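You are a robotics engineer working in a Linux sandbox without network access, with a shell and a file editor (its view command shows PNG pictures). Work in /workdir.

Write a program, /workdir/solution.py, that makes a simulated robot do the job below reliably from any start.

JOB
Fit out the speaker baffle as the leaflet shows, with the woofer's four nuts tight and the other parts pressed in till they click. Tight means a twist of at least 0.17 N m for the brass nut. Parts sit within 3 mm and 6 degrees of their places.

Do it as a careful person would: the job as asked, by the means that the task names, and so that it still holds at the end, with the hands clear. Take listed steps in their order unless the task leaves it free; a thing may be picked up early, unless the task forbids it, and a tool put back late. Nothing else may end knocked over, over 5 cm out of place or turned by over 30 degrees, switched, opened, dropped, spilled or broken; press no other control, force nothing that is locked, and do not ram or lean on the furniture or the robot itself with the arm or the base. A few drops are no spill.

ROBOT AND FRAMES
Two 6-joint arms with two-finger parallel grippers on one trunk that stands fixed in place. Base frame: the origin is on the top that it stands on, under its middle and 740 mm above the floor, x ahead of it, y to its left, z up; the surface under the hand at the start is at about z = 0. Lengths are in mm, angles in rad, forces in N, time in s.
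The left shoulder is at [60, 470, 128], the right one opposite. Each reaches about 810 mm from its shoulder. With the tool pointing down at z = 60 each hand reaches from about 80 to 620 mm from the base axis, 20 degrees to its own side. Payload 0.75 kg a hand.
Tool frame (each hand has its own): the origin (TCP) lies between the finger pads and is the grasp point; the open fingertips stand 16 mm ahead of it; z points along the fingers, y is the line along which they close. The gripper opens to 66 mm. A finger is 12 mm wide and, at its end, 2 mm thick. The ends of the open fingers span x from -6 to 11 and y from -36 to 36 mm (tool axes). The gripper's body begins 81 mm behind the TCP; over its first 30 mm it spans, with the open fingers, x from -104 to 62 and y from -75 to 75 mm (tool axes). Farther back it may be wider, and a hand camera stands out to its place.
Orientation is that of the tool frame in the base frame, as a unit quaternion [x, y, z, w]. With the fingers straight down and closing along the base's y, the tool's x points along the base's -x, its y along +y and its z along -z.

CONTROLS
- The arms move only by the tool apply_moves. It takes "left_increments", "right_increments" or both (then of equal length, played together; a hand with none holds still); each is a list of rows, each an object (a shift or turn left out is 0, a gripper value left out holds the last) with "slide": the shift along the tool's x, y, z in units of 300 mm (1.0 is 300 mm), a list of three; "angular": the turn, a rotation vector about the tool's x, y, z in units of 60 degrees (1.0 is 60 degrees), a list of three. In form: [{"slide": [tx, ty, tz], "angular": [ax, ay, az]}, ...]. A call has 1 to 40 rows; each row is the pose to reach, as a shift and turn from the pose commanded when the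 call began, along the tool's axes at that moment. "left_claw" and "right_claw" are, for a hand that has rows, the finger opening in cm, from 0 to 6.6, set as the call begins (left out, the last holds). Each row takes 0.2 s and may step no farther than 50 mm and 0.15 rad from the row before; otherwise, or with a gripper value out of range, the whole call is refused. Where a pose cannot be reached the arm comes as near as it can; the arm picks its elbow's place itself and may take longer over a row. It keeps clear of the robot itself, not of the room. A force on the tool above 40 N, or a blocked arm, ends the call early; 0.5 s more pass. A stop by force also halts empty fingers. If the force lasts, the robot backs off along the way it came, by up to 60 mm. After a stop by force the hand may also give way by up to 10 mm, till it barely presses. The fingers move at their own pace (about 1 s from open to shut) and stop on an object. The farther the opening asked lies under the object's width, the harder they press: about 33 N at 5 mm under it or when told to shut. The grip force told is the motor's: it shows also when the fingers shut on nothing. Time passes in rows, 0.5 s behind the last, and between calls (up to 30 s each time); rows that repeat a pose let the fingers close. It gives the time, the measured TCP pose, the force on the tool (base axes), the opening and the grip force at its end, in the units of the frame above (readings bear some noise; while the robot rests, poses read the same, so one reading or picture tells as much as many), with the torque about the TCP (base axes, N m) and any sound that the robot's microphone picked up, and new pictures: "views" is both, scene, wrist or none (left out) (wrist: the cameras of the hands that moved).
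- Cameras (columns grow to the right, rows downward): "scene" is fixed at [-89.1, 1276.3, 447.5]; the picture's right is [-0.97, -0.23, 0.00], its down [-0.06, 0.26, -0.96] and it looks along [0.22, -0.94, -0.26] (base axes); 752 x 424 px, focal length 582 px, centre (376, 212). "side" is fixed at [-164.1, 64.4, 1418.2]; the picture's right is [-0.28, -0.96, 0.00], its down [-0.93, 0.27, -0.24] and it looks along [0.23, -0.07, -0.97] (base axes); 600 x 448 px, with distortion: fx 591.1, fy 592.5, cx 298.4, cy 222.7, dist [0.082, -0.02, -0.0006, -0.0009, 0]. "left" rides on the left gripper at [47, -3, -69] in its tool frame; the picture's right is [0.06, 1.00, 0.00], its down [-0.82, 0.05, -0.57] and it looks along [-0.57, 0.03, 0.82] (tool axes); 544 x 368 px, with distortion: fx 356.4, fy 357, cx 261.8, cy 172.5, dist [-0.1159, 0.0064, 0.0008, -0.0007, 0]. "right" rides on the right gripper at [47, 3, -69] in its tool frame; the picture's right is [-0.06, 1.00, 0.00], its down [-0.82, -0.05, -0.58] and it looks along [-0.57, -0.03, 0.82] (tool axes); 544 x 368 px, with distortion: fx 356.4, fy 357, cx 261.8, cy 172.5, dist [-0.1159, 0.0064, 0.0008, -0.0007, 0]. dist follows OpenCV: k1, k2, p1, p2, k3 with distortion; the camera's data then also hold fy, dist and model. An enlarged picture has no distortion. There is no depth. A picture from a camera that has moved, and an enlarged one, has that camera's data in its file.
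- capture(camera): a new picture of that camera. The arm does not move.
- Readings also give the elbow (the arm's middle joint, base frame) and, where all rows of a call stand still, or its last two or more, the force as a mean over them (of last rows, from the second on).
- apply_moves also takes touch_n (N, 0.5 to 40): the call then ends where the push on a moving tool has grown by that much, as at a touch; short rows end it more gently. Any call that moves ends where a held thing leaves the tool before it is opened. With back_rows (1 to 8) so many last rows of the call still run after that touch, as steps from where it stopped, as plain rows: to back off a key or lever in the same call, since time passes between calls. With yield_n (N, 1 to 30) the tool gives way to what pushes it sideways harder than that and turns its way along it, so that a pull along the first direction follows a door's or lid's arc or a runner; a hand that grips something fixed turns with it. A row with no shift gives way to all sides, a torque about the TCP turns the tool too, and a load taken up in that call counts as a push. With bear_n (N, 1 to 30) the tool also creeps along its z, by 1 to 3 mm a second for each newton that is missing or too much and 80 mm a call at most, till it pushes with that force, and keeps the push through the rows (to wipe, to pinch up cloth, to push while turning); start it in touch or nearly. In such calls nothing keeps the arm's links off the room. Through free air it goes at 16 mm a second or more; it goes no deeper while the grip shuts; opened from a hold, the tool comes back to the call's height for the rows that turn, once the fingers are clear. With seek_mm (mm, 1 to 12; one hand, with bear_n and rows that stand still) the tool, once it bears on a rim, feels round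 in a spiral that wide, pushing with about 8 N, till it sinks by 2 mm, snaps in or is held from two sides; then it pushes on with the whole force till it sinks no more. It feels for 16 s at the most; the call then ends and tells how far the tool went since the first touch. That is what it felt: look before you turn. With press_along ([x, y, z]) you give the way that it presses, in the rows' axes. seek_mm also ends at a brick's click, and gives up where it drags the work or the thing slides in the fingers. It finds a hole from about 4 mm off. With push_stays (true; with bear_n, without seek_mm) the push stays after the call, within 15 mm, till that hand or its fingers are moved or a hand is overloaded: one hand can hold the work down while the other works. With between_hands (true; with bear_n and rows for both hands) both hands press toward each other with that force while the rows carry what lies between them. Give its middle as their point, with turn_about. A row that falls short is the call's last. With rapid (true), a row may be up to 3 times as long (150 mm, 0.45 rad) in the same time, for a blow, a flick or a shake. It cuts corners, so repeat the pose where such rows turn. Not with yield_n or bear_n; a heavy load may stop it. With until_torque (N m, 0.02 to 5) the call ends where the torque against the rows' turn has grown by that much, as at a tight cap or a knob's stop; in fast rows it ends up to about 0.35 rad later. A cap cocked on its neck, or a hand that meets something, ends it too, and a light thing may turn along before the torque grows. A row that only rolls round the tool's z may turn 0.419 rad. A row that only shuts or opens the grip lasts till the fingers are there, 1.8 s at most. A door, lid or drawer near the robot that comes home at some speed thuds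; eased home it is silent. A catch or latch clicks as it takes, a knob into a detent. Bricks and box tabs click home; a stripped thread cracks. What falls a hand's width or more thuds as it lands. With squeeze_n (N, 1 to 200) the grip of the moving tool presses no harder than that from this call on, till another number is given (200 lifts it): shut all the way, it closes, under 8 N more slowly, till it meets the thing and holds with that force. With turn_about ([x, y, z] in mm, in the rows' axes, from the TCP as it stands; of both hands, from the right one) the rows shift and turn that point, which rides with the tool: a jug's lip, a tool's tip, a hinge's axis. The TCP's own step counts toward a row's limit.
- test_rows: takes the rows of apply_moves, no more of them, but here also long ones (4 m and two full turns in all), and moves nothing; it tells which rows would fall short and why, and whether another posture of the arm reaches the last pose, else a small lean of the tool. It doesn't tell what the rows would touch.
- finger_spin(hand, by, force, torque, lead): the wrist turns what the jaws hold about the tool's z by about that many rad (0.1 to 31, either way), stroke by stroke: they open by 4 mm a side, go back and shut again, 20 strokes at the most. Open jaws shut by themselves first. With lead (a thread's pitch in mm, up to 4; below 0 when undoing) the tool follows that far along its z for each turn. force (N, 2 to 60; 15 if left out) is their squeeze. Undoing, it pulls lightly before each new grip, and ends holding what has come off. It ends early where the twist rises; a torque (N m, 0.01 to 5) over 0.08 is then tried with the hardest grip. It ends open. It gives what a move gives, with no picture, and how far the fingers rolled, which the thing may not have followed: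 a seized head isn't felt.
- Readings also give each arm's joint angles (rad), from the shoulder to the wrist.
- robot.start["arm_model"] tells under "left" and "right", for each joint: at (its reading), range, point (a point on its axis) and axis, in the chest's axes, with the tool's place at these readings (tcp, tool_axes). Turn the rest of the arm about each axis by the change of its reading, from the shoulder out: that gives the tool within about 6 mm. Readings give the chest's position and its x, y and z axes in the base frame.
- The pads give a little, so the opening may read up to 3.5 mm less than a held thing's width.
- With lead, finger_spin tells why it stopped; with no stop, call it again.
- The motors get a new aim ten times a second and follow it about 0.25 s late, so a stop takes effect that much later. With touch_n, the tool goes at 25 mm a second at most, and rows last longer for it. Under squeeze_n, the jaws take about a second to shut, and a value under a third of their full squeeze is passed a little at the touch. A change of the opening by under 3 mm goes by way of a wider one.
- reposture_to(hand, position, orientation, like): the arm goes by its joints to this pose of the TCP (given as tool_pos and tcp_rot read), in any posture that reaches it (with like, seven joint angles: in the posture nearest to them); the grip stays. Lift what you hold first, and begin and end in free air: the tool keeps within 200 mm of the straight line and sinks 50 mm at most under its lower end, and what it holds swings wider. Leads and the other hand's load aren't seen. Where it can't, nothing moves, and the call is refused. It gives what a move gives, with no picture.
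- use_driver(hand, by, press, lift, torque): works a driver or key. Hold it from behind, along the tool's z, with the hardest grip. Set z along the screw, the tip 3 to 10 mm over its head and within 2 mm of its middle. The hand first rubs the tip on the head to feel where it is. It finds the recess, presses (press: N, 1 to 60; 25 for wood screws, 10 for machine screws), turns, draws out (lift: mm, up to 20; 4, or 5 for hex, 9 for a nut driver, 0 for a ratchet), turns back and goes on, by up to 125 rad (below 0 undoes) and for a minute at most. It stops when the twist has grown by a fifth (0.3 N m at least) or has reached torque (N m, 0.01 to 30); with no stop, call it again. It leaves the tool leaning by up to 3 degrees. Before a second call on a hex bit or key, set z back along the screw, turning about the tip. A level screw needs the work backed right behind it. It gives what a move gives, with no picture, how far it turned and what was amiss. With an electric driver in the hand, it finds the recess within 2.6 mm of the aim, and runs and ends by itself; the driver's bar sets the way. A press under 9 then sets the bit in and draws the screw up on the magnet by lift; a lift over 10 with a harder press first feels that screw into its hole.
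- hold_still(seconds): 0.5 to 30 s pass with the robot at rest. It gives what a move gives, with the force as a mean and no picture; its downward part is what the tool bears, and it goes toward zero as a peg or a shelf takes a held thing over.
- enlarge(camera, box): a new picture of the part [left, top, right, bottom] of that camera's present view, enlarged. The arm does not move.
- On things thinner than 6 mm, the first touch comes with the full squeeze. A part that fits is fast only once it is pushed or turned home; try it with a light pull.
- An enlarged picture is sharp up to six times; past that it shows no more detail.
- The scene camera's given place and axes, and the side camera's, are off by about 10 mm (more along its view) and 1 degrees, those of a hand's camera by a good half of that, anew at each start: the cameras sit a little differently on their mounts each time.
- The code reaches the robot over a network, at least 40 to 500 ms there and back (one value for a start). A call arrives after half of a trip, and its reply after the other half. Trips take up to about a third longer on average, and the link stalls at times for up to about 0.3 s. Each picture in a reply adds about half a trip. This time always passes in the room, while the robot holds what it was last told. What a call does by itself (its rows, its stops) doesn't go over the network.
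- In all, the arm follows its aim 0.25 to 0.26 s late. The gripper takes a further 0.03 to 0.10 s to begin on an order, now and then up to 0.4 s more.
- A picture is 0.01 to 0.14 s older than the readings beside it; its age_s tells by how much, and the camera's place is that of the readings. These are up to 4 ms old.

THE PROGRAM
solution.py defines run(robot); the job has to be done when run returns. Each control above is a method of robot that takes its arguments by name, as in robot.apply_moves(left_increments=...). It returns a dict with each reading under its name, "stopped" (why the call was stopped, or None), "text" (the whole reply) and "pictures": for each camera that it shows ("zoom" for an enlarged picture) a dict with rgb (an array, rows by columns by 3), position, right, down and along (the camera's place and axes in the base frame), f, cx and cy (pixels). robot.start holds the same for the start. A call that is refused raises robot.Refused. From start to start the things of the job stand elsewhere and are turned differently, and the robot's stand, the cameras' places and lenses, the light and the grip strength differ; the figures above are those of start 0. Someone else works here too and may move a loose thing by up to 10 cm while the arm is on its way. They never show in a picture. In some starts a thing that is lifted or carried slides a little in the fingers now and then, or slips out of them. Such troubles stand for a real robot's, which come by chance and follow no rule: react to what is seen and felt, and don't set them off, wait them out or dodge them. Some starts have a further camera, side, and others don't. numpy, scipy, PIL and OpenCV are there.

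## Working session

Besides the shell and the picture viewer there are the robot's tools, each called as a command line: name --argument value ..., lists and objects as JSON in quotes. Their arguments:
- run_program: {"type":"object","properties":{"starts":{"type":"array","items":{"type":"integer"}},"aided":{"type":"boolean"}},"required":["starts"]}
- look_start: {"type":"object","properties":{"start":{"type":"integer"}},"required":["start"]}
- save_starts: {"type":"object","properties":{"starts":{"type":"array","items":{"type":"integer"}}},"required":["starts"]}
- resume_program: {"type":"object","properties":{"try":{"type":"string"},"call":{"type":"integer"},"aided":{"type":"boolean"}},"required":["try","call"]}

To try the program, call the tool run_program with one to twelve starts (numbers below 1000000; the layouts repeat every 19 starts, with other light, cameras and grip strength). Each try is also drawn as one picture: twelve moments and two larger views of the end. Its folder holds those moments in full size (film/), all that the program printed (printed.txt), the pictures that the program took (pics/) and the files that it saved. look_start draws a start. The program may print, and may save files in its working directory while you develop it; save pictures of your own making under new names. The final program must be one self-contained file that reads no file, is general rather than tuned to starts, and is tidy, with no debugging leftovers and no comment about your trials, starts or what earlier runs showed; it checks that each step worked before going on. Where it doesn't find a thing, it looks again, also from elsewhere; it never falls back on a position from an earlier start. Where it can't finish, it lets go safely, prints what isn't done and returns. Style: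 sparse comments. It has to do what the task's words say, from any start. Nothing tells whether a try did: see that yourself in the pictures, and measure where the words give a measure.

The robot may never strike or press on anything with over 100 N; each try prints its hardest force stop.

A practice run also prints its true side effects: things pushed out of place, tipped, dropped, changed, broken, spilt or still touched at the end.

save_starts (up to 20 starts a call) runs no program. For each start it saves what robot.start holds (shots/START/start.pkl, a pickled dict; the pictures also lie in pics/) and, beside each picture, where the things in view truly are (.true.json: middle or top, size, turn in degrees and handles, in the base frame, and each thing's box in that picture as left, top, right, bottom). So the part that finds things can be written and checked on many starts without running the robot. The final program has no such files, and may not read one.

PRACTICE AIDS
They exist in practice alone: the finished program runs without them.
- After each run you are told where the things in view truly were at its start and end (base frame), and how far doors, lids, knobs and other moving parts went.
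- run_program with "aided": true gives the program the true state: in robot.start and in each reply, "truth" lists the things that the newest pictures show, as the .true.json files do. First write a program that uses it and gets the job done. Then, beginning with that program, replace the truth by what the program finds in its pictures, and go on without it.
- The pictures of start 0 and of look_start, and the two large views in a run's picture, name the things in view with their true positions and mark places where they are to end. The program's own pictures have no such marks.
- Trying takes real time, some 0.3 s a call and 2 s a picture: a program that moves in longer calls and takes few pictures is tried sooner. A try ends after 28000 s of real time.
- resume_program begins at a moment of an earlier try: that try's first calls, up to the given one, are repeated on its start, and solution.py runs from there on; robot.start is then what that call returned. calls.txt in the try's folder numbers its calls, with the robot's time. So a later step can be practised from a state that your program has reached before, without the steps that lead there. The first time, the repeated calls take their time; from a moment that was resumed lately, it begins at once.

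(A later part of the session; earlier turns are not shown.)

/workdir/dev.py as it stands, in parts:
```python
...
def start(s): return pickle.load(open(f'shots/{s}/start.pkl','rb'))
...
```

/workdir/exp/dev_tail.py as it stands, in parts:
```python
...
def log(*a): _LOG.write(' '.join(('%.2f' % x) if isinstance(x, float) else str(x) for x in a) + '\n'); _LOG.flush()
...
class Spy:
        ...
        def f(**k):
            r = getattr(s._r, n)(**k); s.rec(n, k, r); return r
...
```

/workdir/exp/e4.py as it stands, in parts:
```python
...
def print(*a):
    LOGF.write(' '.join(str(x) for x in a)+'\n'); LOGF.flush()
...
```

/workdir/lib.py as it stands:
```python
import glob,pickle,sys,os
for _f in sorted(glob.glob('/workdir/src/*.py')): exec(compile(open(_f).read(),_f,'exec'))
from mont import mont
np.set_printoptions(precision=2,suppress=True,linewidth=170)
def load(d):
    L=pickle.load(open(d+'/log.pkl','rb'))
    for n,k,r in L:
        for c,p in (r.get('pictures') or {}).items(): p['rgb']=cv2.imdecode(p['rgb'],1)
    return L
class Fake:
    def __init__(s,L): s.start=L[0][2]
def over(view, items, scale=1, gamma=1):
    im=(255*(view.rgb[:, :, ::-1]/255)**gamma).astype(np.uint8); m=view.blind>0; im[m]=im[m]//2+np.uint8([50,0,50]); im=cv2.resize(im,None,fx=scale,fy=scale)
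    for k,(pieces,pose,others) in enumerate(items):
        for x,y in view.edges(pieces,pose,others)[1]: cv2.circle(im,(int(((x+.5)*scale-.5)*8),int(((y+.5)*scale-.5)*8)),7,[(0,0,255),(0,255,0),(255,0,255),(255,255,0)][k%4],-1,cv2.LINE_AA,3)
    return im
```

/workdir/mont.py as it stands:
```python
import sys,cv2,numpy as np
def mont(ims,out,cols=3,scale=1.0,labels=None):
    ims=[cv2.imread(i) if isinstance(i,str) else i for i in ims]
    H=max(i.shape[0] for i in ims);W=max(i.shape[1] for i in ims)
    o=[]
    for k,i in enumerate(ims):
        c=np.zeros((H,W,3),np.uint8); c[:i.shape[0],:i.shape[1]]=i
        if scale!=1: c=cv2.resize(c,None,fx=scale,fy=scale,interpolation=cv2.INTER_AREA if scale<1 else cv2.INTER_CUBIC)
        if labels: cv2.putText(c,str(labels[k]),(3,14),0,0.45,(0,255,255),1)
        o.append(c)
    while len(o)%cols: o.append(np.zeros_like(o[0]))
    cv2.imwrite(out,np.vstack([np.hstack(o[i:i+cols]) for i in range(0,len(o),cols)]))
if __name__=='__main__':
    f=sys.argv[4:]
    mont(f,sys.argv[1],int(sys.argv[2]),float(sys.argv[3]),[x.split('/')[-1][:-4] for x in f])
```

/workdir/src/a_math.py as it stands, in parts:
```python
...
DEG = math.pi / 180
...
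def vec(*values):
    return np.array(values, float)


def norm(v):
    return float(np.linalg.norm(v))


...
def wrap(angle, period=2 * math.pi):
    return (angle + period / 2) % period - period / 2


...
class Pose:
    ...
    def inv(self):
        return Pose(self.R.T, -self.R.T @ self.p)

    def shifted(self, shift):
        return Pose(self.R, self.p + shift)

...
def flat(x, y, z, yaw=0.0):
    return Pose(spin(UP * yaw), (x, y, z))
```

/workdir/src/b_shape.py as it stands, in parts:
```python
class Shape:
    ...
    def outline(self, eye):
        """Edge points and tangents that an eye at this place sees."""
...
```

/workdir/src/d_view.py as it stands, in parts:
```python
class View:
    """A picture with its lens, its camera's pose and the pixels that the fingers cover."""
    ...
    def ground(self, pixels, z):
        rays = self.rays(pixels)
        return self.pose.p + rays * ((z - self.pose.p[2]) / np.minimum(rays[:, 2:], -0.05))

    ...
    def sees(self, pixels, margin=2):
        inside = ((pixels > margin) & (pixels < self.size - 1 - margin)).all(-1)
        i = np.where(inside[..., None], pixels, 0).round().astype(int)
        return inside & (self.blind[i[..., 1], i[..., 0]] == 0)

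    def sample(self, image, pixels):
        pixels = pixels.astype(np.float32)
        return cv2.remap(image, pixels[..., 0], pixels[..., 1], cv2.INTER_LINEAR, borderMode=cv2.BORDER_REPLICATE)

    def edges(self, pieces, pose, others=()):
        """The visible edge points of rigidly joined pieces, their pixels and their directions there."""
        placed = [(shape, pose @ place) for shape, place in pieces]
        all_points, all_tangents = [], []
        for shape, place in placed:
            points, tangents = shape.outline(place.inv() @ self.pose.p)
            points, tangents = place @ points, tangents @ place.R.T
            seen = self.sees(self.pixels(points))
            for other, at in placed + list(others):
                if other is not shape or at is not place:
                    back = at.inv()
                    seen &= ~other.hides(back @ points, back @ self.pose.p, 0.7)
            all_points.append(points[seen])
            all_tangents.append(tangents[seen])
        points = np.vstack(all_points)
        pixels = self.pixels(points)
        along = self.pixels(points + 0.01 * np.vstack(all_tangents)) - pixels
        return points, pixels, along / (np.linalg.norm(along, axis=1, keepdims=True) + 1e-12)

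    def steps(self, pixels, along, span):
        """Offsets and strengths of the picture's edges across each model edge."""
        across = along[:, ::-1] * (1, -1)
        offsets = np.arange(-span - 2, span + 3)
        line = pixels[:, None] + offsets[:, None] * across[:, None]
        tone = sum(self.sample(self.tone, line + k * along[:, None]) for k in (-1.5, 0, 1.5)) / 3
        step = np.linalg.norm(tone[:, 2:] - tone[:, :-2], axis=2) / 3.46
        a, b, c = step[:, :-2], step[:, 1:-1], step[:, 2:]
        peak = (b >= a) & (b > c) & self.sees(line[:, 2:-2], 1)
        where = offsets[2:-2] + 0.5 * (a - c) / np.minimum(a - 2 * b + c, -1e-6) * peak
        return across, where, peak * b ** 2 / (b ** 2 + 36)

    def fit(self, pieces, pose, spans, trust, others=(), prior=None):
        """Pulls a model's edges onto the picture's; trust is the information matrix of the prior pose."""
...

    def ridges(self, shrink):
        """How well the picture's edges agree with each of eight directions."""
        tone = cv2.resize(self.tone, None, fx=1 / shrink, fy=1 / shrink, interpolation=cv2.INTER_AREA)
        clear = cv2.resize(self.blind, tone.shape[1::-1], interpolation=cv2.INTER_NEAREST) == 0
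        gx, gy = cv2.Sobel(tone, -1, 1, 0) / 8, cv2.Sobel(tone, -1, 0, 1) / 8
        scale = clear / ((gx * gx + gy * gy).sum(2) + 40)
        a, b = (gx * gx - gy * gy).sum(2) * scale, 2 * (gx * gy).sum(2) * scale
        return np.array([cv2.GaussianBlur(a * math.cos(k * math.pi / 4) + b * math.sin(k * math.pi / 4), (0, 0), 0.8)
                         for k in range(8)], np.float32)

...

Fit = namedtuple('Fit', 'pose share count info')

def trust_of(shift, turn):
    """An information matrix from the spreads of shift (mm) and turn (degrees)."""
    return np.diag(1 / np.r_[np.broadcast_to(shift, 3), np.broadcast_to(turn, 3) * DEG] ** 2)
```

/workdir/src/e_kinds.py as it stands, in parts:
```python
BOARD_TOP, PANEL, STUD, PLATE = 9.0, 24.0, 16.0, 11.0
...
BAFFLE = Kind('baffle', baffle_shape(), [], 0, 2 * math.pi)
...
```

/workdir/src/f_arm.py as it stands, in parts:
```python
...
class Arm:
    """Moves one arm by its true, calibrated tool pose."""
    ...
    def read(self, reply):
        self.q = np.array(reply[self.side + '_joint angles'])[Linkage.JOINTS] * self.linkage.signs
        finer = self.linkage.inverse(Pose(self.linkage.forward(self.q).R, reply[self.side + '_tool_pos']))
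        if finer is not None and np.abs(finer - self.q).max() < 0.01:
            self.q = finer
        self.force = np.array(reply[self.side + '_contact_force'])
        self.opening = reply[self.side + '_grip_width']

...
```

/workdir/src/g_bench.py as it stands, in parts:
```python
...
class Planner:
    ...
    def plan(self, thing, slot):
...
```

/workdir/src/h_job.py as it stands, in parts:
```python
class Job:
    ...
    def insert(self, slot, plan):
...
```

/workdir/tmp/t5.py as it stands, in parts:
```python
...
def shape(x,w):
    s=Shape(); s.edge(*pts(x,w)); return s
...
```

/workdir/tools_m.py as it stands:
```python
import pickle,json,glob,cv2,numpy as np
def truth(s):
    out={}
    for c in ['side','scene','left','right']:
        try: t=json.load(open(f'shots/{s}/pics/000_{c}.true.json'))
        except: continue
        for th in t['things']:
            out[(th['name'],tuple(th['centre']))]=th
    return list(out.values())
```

View /workdir/start0/pics/000_side.png

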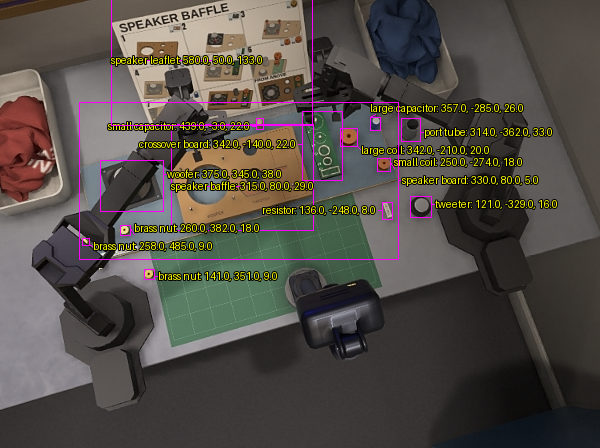

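View /workdir/start0/pics/000_scene.png

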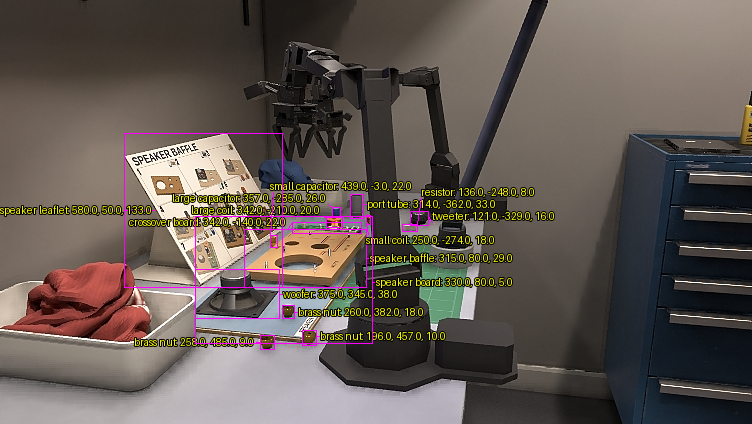

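```bash
cd /workdir && ls runs/002_start12/pics/ | grep zoom | grep png | tr '\n' ' '; python3 mont.py tmp/m.jpg 4 0.6 $(ls runs/002_start12/pics/*zoom.png | head -16); cat tmp/truth.txt | head -30
```

```text
001_zoom.png 002_zoom.png 003_zoom.png 004_zoom.png 005_zoom.png 006_zoom.png 007_zoom.png 008_zoom.png 009_zoom.png 010_zoom.png 011_zoom.png --- 0
   brass nut [196, 457, 10] -167.0 10 [-1.0, 20.0] 
   brass nut [141, 351, 9] 54.0 0 [0.0, 17.0] 
   brass nut [258, 485, 9] -165.0 0 [0.0, 17.0] 
   brass nut [260, 382, 18] -78.0 0 [9.0, 26.0] 
   crossover board [342, -140, 22] -90.0 0 [9.0, 35.0] 
   large capacitor [357, -285, 26] 50.0 0 [9.0, 43.0] 
   large coil [342, -210, 20] -90.0 0 [9.0, 31.0] 
   port tube [314, -362, 33] -6.0 0 [0.0, 66.0] 
   resistor [136, -248, 8] 1.0 0 [0.0, 15.0] 
   small capacitor [439, -3, 22] 18.0 0 [9.0, 35.0] 
   small coil [250, -274, 18] -165.0 0 [9.0, 27.0] 
   speaker baffle [315, 80, 29] -90.0 0 [9.0, 49.0] 
   speaker board [330, 80, 5] -90.0 0 [0.0, 9.0] 
   speaker leaflet [580, 50, 133] -93.0 0 [0.0, 265.0] 
   tweeter [121, -329, 16] -14.0 0 [0.0, 31.0] 
   woofer [375, 345, 38] -86.0 0 [9.0, 67.0] 
--- 1
   brass nut [477, 150, 11] -87.0 90 [-5.0, 26.0] 
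   brass nut [196, 389, 10] -9.0 9 [-1.0, 20.0] 
   brass nut [316, 465, 9] -83.0 0 [0.0, 17.0] 
   brass nut [288, 390, 18] -157.0 0 [9.0, 26.0] 
   crossover board [342, -190, 22] -90.0 0 [9.0, 35.0] 
   large capacitor [237, -440, 17] 165.0 0 [0.0, 34.0] 
   large coil [342, -260, 20] -90.0 0 [9.0, 31.0] 
   port tube [393, -338, 42] -83.0 0 [9.0, 75.0] 
   resistor [182, -324, 6] -66.0 90 [0.0, 12.0] 
   small capacitor [166, -366, 13] -60.0 0 [0.0, 26.0] 
   small coil [273, -368, 9] -169.0 0 [0.0, 18.0] 
   speaker baffle [315, 30, 29] -90.0 0 [9.0, 49.0] 
```

View /workdir/tmp/m.jpg

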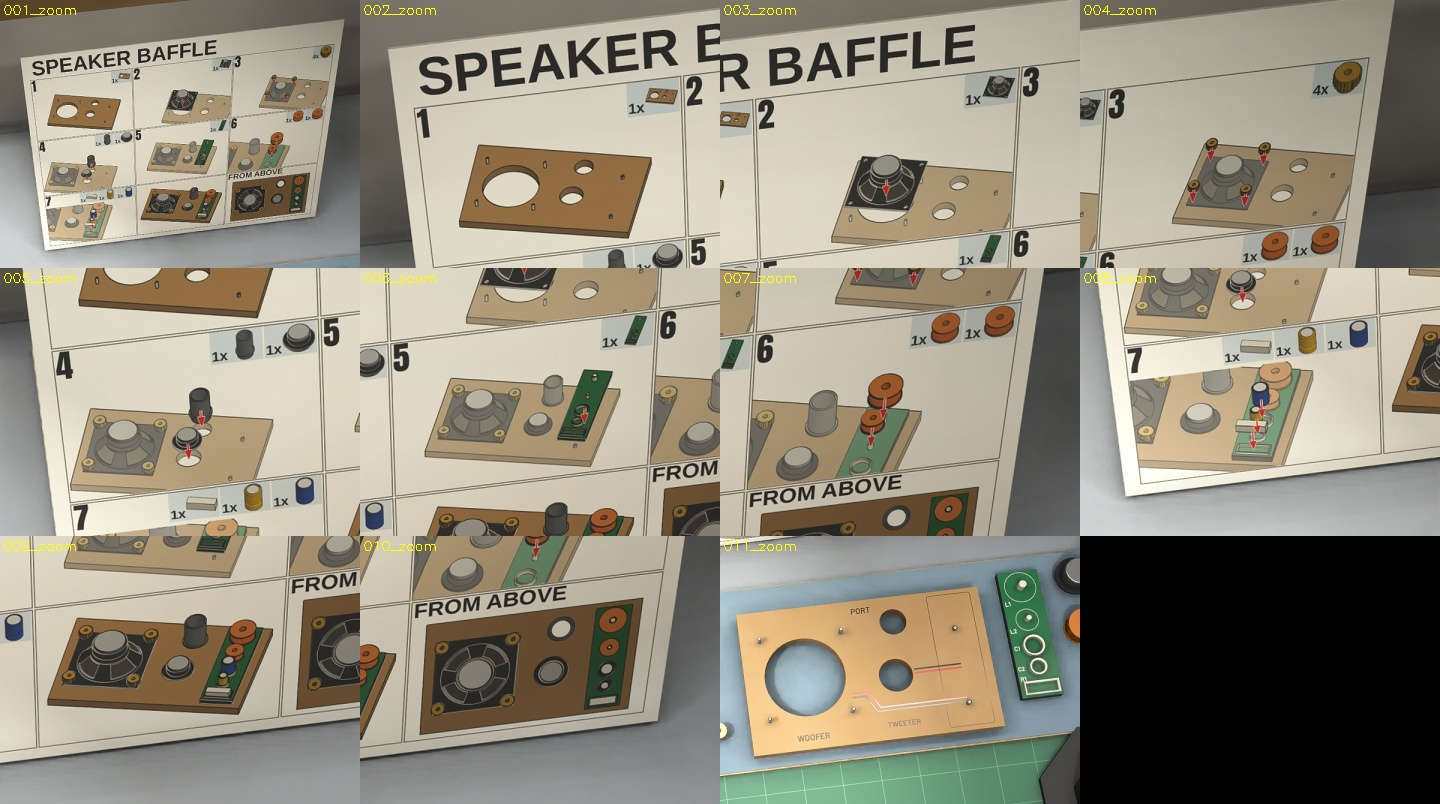

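```bash
cd /workdir && cat > tmp/sv.py <<'EOF'
import sys; sys.path.insert(0,'/workdir')
from lib import *
def trace(*a): pass
import lib; lib.trace=trace
def survey_views(d):
    L=load(d); V=pickle.load(open(d+'/views.pkl','rb'))
    errs=[v for v in V if 'left' in v and 'i' not in v]
    arms={s:Arm(Fake(L),s) for s in ('left','right')}
    out=[]
    caps=[(i,k['camera'],r) for i,(n,k,r) in enumerate(L) if n=='capture'][:24]
    if errs:
        for s in arms: arms[s].errors=errs[0][s]
    for i,side,r in caps:
        a=arms[side]
        j=max(j for j in range(i+1) if side+'_joint angles' in L[j][2]); a.read(L[j][2])
        out.append((a,a.q.copy(),r['pictures'][side],r.get('truth')))
    return L,arms,out,bool(errs)
if __name__=='__main__':
    L,arms,out,ok=survey_views(sys.argv[1])
    mont([p['rgb'][:,:,::-1] for a,q,p,t in out],'tmp/m.jpg',4,0.7)
EOF
python3 tmp/sv.py runs/009_start10
```

```text
(no output)
```

View /workdir/tmp/m.jpg

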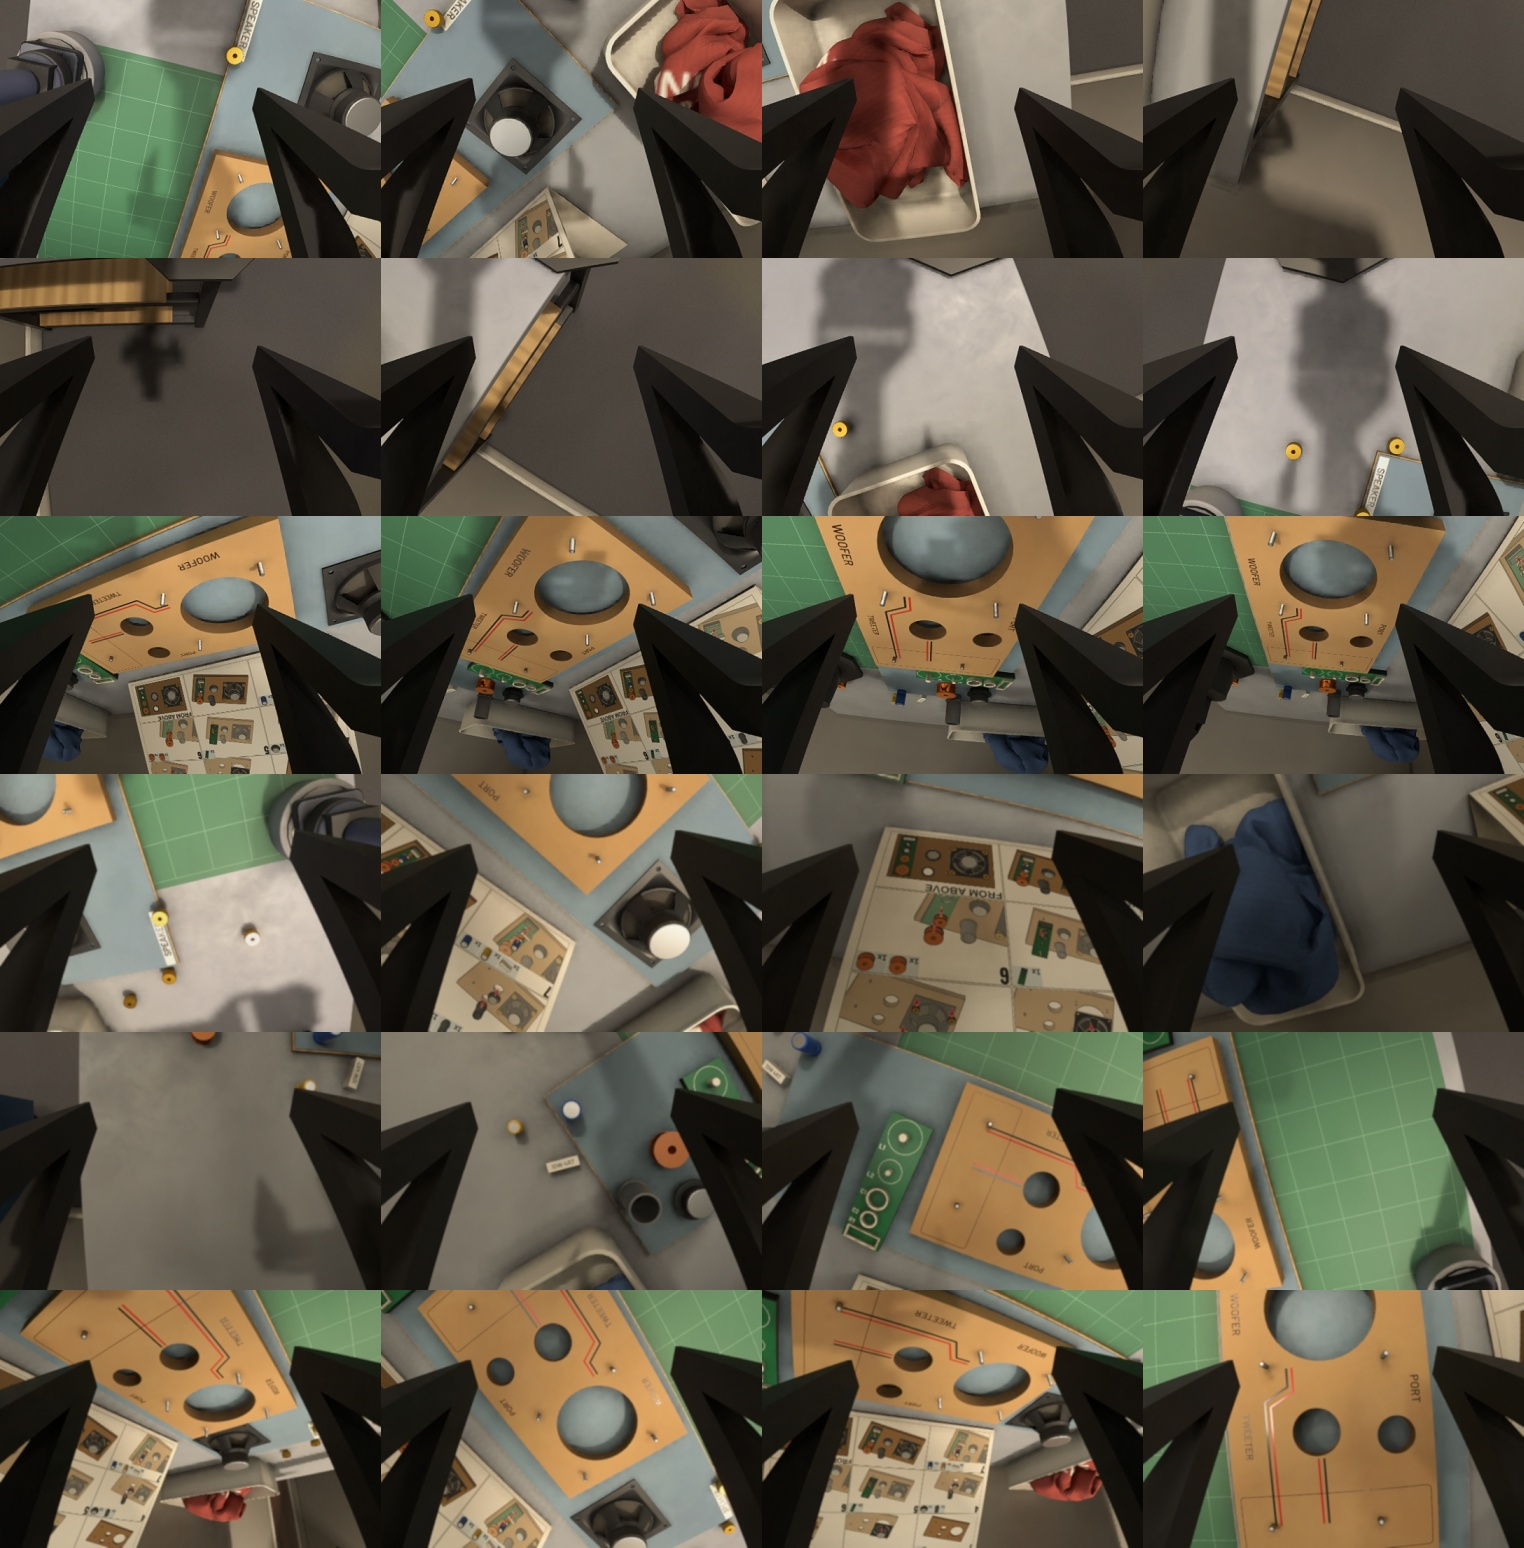

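```bash
cd /workdir && python3 mont.py tmp/m.jpg 5 0.55 $(for s in $(seq 0 18); do echo shots/$s/pics/000_right.png; done); python3 - <<'EOF'
import sys; sys.path.insert(0,'/workdir')
from tools_m import *
for s in range(19):
    T=truth(s); b=[t for t in T if t['name']=='speaker board']; f=[t for t in T if t['name']=='speaker baffle']; l=[t for t in T if t['name']=='speaker leaflet']
    d=pickle.load(open(f'shots/{s}/start.pkl','rb'))
    print(s,b and b[0]['centre'],f and (f[0]['centre'],f[0]['yaw']),l and (l[0]['centre'],l[0]['yaw']),len(T),list(d['pictures']),d['left_tool_pos'],d['right_tool_pos'], d['arm_model']['left']['point'][1])
EOF
```

```text
0 [330.0, 80.0, 5.0] ([315.0, 80.0, 29.0], -90.0) ([580.0, 50.0, 133.0], -93.0) 16 ['scene', 'right', 'left', 'side'] [318.7, 155.5, 269.6] [327.1, -135.6, 229.5] [60.0, 470.0, 0.0]
1 [330.0, 30.0, 5.0] ([315.0, 30.0, 29.0], -90.0) ([599.0, 50.0, 133.0], -92.0) 16 ['scene', 'right', 'left', 'side'] [345.2, 80.3, 228.4] [357.3, -306.2, 289.8] [60.0, 470.0, 0.0]
2 [280.0, 30.0, 5.0] ([265.0, 30.0, 29.0], -90.0) ([556.0, -5.0, 133.0], -90.0) 16 ['scene', 'right', 'left', 'side'] [290.2, 9.6, 227.8] [281.9, -214.9, 294.3] [60.0, 470.0, 0.0]
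3 [280.0, 180.0, 5.0] ([265.0, 180.0, 29.0], -90.0) ([534.0, 215.0, 133.0], -93.0) 16 ['scene', 'right', 'left', 'side'] [351.7, 284.3, 261.8] [345.5, -79.1, 228.6] [60.0, 470.0, 0.0]
4 [330.0, 180.0, 5.0] ([315.0, 180.0, 29.0], -90.0) ([590.0, 196.0, 133.0], -90.0) 16 ['scene', 'right', 'left', 'side'] [309.8, 281.3, 335.9] [351.6, -43.6, 228.6] [60.0, 470.0, 0.0]
5 [330.0, 80.0, 5.0] ([315.0, 80.0, 29.0], -90.0) ([595.0, 80.0, 133.0], -90.0) 16 ['scene', 'right', 'left', 'side'] [338.9, 104.0, 229.4] [365.5, -203.1, 230.8] [60.0, 470.0, 0.0]
6 [330.0, 80.0, 5.0] ([315.0, 80.0, 29.0], -90.0) ([591.0, 114.0, 133.0], -89.0) 16 ['scene', 'right', 'left', 'side'] [289.9, 9.6, 227.9] [297.9, -294.5, 352.6] [60.0, 470.0, 0.0]
7 [330.0, -20.0, 5.0] ([315.0, -20.0, 29.0], -90.0) [] 16 ['scene', 'right', 'left', 'side'] [290.0, 0.1, 228.1] [351.2, -415.2, 294.8] [60.0, 470.0, 0.0]
8 [330.0, 180.0, 5.0] ([315.0, 180.0, 29.0], -90.0) ([597.0, 179.0, 133.0], -89.0) 16 ['scene', 'right', 'left', 'side'] [311.4, 168.9, 230.3] [343.7, -86.4, 228.8] [60.0, 470.0, 0.0]
9 [] ([385.0, -238.0, 29.0], -91.0) [] 16 ['scene', 'right', 'left', 'side'] [395.7, 469.6, 204.5] [312.4, -403.8, 354.1] [60.0, 470.0, 0.0]
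10 [] ([315.0, -220.0, 29.0], -90.0) [] 16 ['scene', 'right', 'left', 'side'] [395.7, 470.7, 204.6] [295.5, -457.9, 333.4] [60.0, 470.0, 0.0]
11 [330.0, 80.0, 5.0] ([315.0, 80.0, 29.0], -90.0) ([611.0, 117.0, 133.0], -91.0) 16 ['scene', 'right', 'left', 'side'] [278.1, 84.1, 271.9] [290.6, -202.7, 280.1] [60.0, 470.0, 0.0]
12 [] ([265.0, -170.0, 29.0], -90.0) [] 16 ['scene', 'right', 'left', 'side'] [397.3, 470.0, 267.0] [334.3, -405.2, 271.7] [60.0, 470.0, 0.0]
13 [330.0, -220.0, 5.0] ([315.0, -220.0, 29.0], -90.0) [] 16 ['scene', 'right', 'left', 'side'] [397.2, 469.8, 288.9] [334.4, -387.9, 293.9] [60.0, 470.0, 0.0]
14 [330.0, -20.0, 5.0] ([315.0, -20.0, 29.0], -90.0) ([598.0, -4.0, 133.0], -87.0) 16 ['scene', 'right', 'left', 'side'] [351.2, 48.1, 228.6] [329.7, -258.0, 291.2] [60.0, 470.0, 0.0]
15 [] ([315.0, -220.0, 29.0], -90.0) [] 16 ['scene', 'right', 'left', 'side'] [396.1, 470.5, 254.8] [307.3, -448.0, 260.7] [60.0, 470.0, 0.0]
16 [330.0, 180.0, 5.0] ([315.0, 180.0, 29.0], -90.0) ([610.0, 160.0, 133.0], -90.0) 16 ['scene', 'right', 'left', 'side'] [361.2, 211.6, 230.8] [346.6, -71.3, 228.7] [60.0, 470.0, 0.0]
17 [330.0, -220.0, 5.0] ([315.0, -220.0, 29.0], -90.0) [] 16 ['scene', 'right', 'left', 'side'] [396.4, 471.1, 256.8] [289.8, -433.2, 261.4] [60.0, 470.0, 0.0]
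18 [] ([265.0, 230.0, 29.0], -90.0) [] 16 ['scene', 'right', 'left', 'side'] [354.5, 465.9, 276.6] [396.2, -470.2, 205.0] [60.0, 470.0, 0.0]
```

View /workdir/tmp/m.jpg

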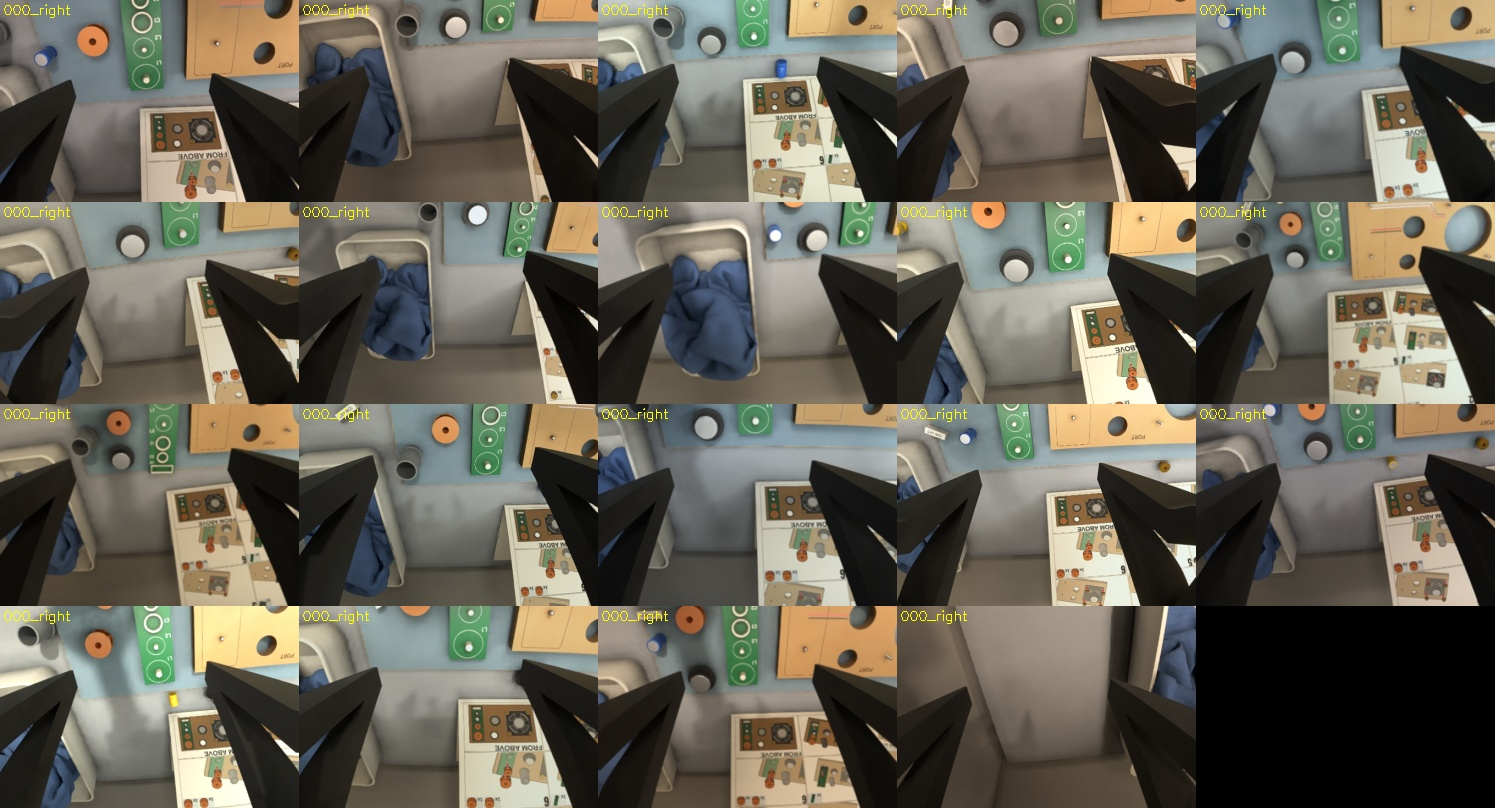

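```bash
cd /workdir && cp -r src src_old && python3 - <<'EOF'
s=open('src/d_view.py').read()
a=s.index('    def ridges(self, shrink):'); b=s.index("Fit = namedtuple")
s=s[:a]+'''    def plan(self, image, centre, half, cell):
        """The image as it lies on the level plane through centre, in cells, and which of them are in view."""
        steps = np.arange(-half, half + 1) * cell
        pixels = self.pixels(centre + np.stack(np.broadcast_arrays(steps, steps[:, None], 0), -1))
        blur = 0.4 * cell * self.f[0] / max(norm(centre - self.pose.p), 100)
        return self.sample(cv2.GaussianBlur(image, (0, 0), min(blur, 2.5)), pixels), self.sees(pixels)

    def ridges(self, centre, half, cell):
        """The doubled directions of the edges on that plane, and where it is in view."""
        tone, seen = self.plan(self.tone, centre, half, cell)
        seen = cv2.erode(seen.astype(np.uint8), np.ones((3, 3)))
        gx, gy = cv2.Sobel(tone, -1, 1, 0) / 8, cv2.Sobel(tone, -1, 0, 1) / 8
        scale = seen / ((gx * gx + gy * gy).sum(2) + 25)
        maps = np.dstack([(gy * gy - gx * gx).sum(2) * scale, -2 * (gx * gy).sum(2) * scale, seen])
        return cv2.GaussianBlur(maps.astype(np.float32), (0, 0), 0.8)

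    def stencil(self, shape, pose, centre, half, cell):
        """The counterpart of ridges for a model."""
        points, tangents = shape.outline(pose.inv() @ self.pose.p)
        rays = [pose @ p - self.pose.p for p in (points, points + 0.01 * tangents)]
        a, b = [(self.pose.p - centre + ray * (centre[2] - self.pose.p[2]) / ray[:, 2:])[:, :2] for ray in rays]
        turn = 2 * np.arctan2(*(b - a).T[::-1])
        x, y = np.clip(np.round(a / cell).astype(int) + half, 0, 2 * half).T
        stencil = np.zeros((2 * half + 1, 2 * half + 1, 3), np.float32)
        np.add.at(stencil, (y, x), np.c_[np.cos(turn), np.sin(turn), np.full(len(turn), -0.15)])
        return stencil


def slide(views, kind, poses, centre, reach, cell):
    """Shifts each pose over the bench, by up to reach, to where its edges fit the views best; the best first."""
    half, w = math.ceil((kind.radius + 0.7 * kind.height) / cell), round(reach / cell)
    maps = [view.ridges(centre, half + w, cell) for view in views]
    play = np.ones((3, 3) if len(views) > 1 else (1, 1))
    found = []
    for pose in poses:
        score = sum(cv2.dilate(cv2.matchTemplate(ridges, view.stencil(kind.shape, pose, centre, half, cell), cv2.TM_CCORR), play)
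                    for view, ridges in zip(views, maps))
        _, best, _, (x, y) = cv2.minMaxLoc(score)
        found.append((best, pose.shifted(vec(x - w, y - w, 0) * cell)))
    return [pose for _, pose in sorted(found, key=lambda f: -f[0])]


'''+s[b:]
open('src/d_view.py','w').write(s)
EOF
cat > tmp/b1.py <<'EOF'
import sys,time; sys.path.insert(0,'/workdir'); sys.path.insert(0,'/workdir/tmp')
from sv import *
from tools_m import truth
def spot_baffle(view):
    centre=view.ground(view.centre-(0,50),BOARD_TOP+PANEL)[0]
    poses=[flat(*centre[:2],BOARD_TOP,a) for a in np.arange(0,360,4)*DEG]
    P=slide([view],BAFFLE,poses,centre,260,4)
    return max((view.fit(BAFFLE.alone,p,(16,10,6,4,3),trust_of(20,3)) for p in P[:4]),key=lambda f:(f.share-.3)*f.count)
for s in range(19):
    d=pickle.load(open(f'shots/{s}/start.pkl','rb')); t=[t for t in truth(s) if t['name']=='speaker baffle'][0]
    class R: start=d
    o=[]
    for side in ('left','right'):
        a=Arm(R,side); v=a.view(d['pictures'][side]); t0=time.time(); f=spot_baffle(v)
        o.append('%s %.2f %d %s %.0f %.1fs'%(side,f.share,f.count,(f.pose.p-t['centre'])[:2].round(),wrap(f.pose.yaw-t['yaw']*DEG)/DEG,time.time()-t0))
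    print(s,*o)
EOF
python3 tmp/b1.py
```

```text
0 left 0.83 330 [-31.   2.] 2 1.7s right 0.82 176 [22. -4.] 1 1.6s
1 left 0.85 347 [-4.  9.] -1 1.7s right 0.40 538 [ 220. -552.] -89 1.7s
2 left 0.83 371 [10.  8.] -3 1.7s right 0.47 468 [369. -87.] 6 1.6s
3 left 0.44 526 [260.   8.] 178 1.6s right 0.42 310 [272. -54.] 111 1.6s
4 left 0.84 387 [  2. -14.] -3 1.6s right 0.79 166 [ -3. -13.] 4 1.6s
5 left 0.69 352 [-16.   3.] 3 1.7s right 0.28 496 [182. -69.] -176 1.9s
6 left 0.76 436 [-12.  -5.] 2 1.9s right 0.26 790 [ 241. -521.] -93 1.7s
7 left 0.61 417 [-16.   1.] 4 1.7s right 0.20 765 [ 231. -486.] 93 2.1s
8 left 0.85 401 [-5.  1.] 0 1.7s right 0.32 449 [225. -67.] -176 1.8s
9 left 0.46 338 [162. 908.] -1 1.7s right 0.64 559 [-2.  8.] 3 1.6s
10 left 0.84 272 [308. 946.] -64 1.6s right 0.38 455 [205.  -7.] 2 1.7s
11 left 0.88 506 [-5. -0.] -6 1.5s right 0.39 424 [ 202. -533.] -89 1.6s
12 left 0.48 358 [295. 898.] -1 2.0s right 0.42 506 [209. -57.] -2 1.5s
13 left 0.54 400 [254. 906.] 2 1.5s right 0.86 287 [-1.  1.] 2 1.7s
14 left 0.83 309 [-7. -2.] 1 1.6s right 0.23 646 [232. -57.] 94 1.6s
15 left 0.47 353 [234. 902.] 0 1.6s right 0.86 184 [-12.   4.] 5 1.5s
16 left 0.84 331 [-4. 19.] -0 1.6s right 0.40 404 [202. -78.] -0 1.7s
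17 left 0.51 375 [243. 902.] 1 1.5s right 0.79 250 [-1.  1.] -1 1.6s
18 left 0.54 306 [306.   1.] -174 1.7s right 0.51 318 [ 236. -899.] 94 1.8s
```

```bash
cd /workdir && python3 mont.py tmp/m.jpg 3 0.8 shots/10/pics/000_left.png shots/13/pics/000_left.png shots/18/pics/000_right.png; python3 - <<'EOF'
import sys; sys.path.insert(0,'/workdir'); sys.path.insert(0,'/workdir/tmp')
from sv import *
for s in range(19):
    d=pickle.load(open(f'shots/{s}/start.pkl','rb')); o=[]
    for side in ('left','right'):
        v=View(d['pictures'][side],Pose()); t=cv2.blur(v.tone,(1,3)); g=np.linalg.norm(t[:,2:]-t[:,:-2],axis=2)/3.46
        o.append(np.percentile(g,[30,50,75,90,99]).round(2)); o.append(v.rgb.mean((0,1)).round())
    print(s,*o)
EOF
```

```text
0 [ 0.25  0.43  1.12  5.32 30.49] [113. 103.  87.] [ 0.3   0.49  1.2   4.49 30.05] [107.  99.  85.]
1 [ 0.27  0.47  1.25  6.01 36.09] [121. 109.  91.] [ 0.29  0.47  1.02  3.18 25.9 ] [89. 82. 73.]
2 [ 0.28  0.48  1.33  6.23 35.26] [131. 119.  94.] [ 0.28  0.48  1.22  5.01 29.78] [118. 120. 107.]
3 [ 0.25  0.42  1.1   5.33 32.44] [138. 120. 100.] [ 0.28  0.44  0.94  2.82 26.3 ] [106.  97.  85.]
4 [ 0.26  0.47  1.23  5.34 30.84] [129. 115.  99.] [ 0.27  0.46  1.09  3.9  24.54] [102. 105.  97.]
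5 [ 0.21  0.39  1.17  6.46 41.47] [175. 166. 139.] [ 0.27  0.44  1.01  3.41 25.44] [107. 103.  91.]
6 [ 0.27  0.46  1.29  5.91 26.74] [122. 107.  85.] [ 0.28  0.45  1.03  3.7  30.88] [94. 92. 84.]
7 [ 0.27  0.46  1.33  6.4  37.52] [123. 104.  80.] [ 0.29  0.48  1.1   3.36 21.65] [96. 96. 91.]
8 [ 0.25  0.45  1.44  6.76 31.55] [144. 129. 104.] [ 0.28  0.47  1.2   4.35 32.2 ] [128. 126. 109.]
9 [ 0.24  0.38  0.74  1.83 20.69] [98. 85. 73.] [ 0.3   0.53  1.44  5.07 23.56] [115. 109.  93.]
10 [ 0.26  0.44  0.92  2.53 24.23] [100.  89.  77.] [ 0.29  0.49  1.25  4.25 23.18] [102.  92.  74.]
11 [ 0.3   0.55  1.74  7.41 36.16] [128. 115.  91.] [ 0.28  0.47  1.17  4.27 30.9 ] [100. 100.  90.]
12 [ 0.24  0.39  0.84  2.53 25.9 ] [115. 101.  96.] [ 0.26  0.42  0.95  3.55 24.48] [96. 98. 93.]
13 [ 0.27  0.42  0.82  1.94 25.23] [88. 74. 63.] [ 0.26  0.43  1.04  4.11 32.13] [125. 120. 105.]
14 [ 0.25  0.42  1.11  5.44 29.65] [111.  96.  81.] [ 0.29  0.48  1.12  3.79 23.81] [94. 88. 81.]
15 [ 0.24  0.38  0.77  2.4  19.43] [107.  95.  84.] [ 0.3   0.53  1.46  4.9  29.6 ] [129. 130. 112.]
16 [ 0.25  0.44  1.26  5.94 38.51] [151. 134. 107.] [ 0.26  0.42  1.04  4.22 26.34] [116. 114.  99.]
17 [ 0.25  0.39  0.78  2.1  20.98] [92. 83. 73.] [ 0.3   0.52  1.45  5.27 24.31] [109.  96.  76.]
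18 [ 0.24  0.38  0.87  3.2  31.08] [119. 105.  92.] [ 0.25  0.38  0.74  1.91 17.45] [86. 78. 68.]
```

View /workdir/tmp/m.jpg

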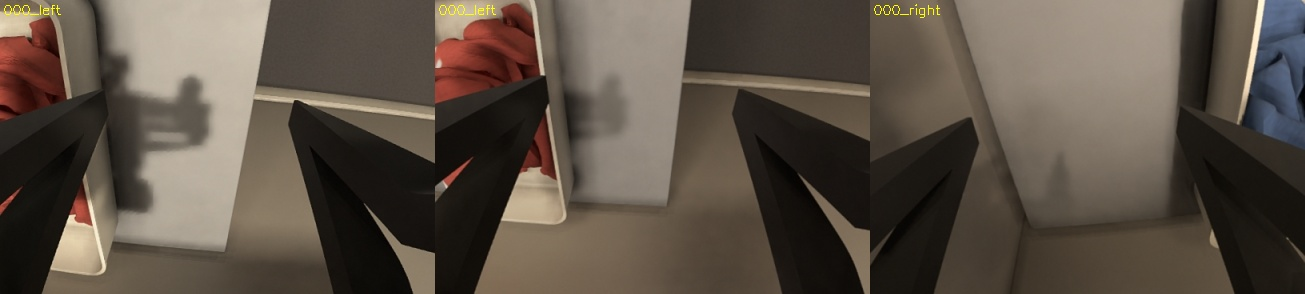

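```bash
cd /workdir && python3 - <<'EOF'
s=open('src/d_view.py').read()
s=s.replace('''        tone = sum(self.sample(self.tone, line + k * along[:, None]) for k in (-1.5, 0, 1.5)) / 3
        step = np.linalg.norm(tone[:, 2:] - tone[:, :-2], axis=2) / 3.46
''','''        tones = [self.sample(self.tone, line + k * along[:, None]) for k in (-1.5, 0, 1.5)]
        tone = sum(tones) / 3
        step = np.linalg.norm(tone[:, 2:] - tone[:, :-2], axis=2) / 3.46
        askew = (np.linalg.norm(tones[2] - tones[0], axis=2)[:, 2:-2] / 5.2) ** 2
''').replace('''peak * b ** 2 / (b ** 2 + 36)''','''peak * sum(b ** 2 / (b ** 2 + 3 * askew + soft ** 2) for soft in (2, 6)) / 2''')
s=s.replace('''    def edges(self, pieces''','''    def colours(self, points):
        """The logarithms of red, green and blue at those of the points that are in view."""
        pixels = self.pixels(points)
        x, y = pixels[self.sees(pixels)].round().astype(int).T
        return np.log(self.rgb[y, x] + 8.0)

    def edges(self, pieces''')
open('src/d_view.py','w').write(s)
EOF
sed -i 's/f.share,f.count,(f.pose/f.share,f.count,tan(v,f),(f.pose/; s/%s %.2f %d %s/%s %.2f %d tan %.2f %s/' tmp/b1.py && sed -i '/^for s in range/i def tan(v,f):\n    c=v.colours(f.pose@np.array([(x,y,PANEL) for x in range(-150,151,20) for y in range(-85,86,17) if math.hypot(x+82,y)>56]))\n    return np.mean((c[:,0]-c[:,2]>0.45)\&(c[:,0]-c[:,1]<0.55)\&(c[:,0]>c[:,1])) if len(c) else 0' tmp/b1.py && python3 tmp/b1.py
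```

```text
0 left 0.85 327 tan 0.95 [-31.   2.] 2 1.8s right 0.83 176 tan 0.91 [22. -4.] 1 1.6s
1 left 0.87 347 tan 0.95 [-4.  9.] -1 1.5s right 0.42 536 tan 0.00 [ 220. -551.] -88 1.8s
2 left 0.84 371 tan 0.95 [10.  8.] -3 1.8s right 0.42 466 tan 0.06 [368. -87.] 6 1.9s
3 left 0.37 568 tan 0.30 [265.   8.] 177 1.6s right 0.51 447 tan 0.00 [270. -55.] 111 1.6s
4 left 0.84 387 tan 0.96 [  2. -14.] -3 1.7s right 0.83 166 tan 0.94 [ -3. -13.] 4 1.7s
5 left 0.69 352 tan 0.93 [-16.   3.] 3 1.8s right 0.29 494 tan 0.05 [180. -69.] -176 1.6s
6 left 0.79 436 tan 0.90 [-12.  -5.] 2 1.6s right 0.25 725 tan 0.00 [ 221. -518.] 86 1.8s
7 left 0.62 418 tan 0.96 [-16.   1.] 4 1.6s right 0.23 765 tan 0.00 [ 231. -486.] 93 1.9s
8 left 0.87 401 tan 0.96 [-5.  1.] 0 1.7s right 0.29 450 tan 0.03 [221. -68.] -176 1.7s
9 left 0.50 336 tan 0.00 [160. 908.] -2 1.5s right 0.68 560 tan 0.71 [-2.  8.] 3 1.7s
10 left 0.83 273 tan 0.00 [306. 945.] -64 1.8s right 0.29 454 tan 0.23 [197. -15.] 1 1.9s
11 left 0.89 506 tan 0.94 [-5. -0.] -6 1.7s right 0.42 423 tan 0.00 [ 202. -534.] -89 1.8s
12 left 0.60 287 tan 0.00 [274. 886.] 0 1.7s right 0.45 509 tan 0.12 [209. -57.] -2 1.8s
13 left 0.58 394 tan 0.00 [253. 906.] 2 1.7s right 0.87 287 tan 0.94 [-1.  1.] 2 1.8s
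14 left 0.85 309 tan 0.93 [-7. -2.] 1 1.8s right 0.23 498 tan 0.00 [ 225. -475.] -87 1.7s
15 left 0.51 346 tan 0.00 [231. 900.] 0 1.7s right 0.87 184 tan 0.57 [-12.   3.] 5 1.6s
16 left 0.86 331 tan 0.92 [-4. 19.] -0 1.9s right 0.33 424 tan 0.23 [209. -79.] 0 1.6s
17 left 0.54 366 tan 0.00 [239. 900.] 1 1.7s right 0.82 250 tan 0.90 [-1.  1.] -1 2.0s
18 left 0.54 308 tan 0.12 [306.   1.] -174 1.7s right 0.49 349 tan 0.00 [ 230. -905.] 95 1.5s
```

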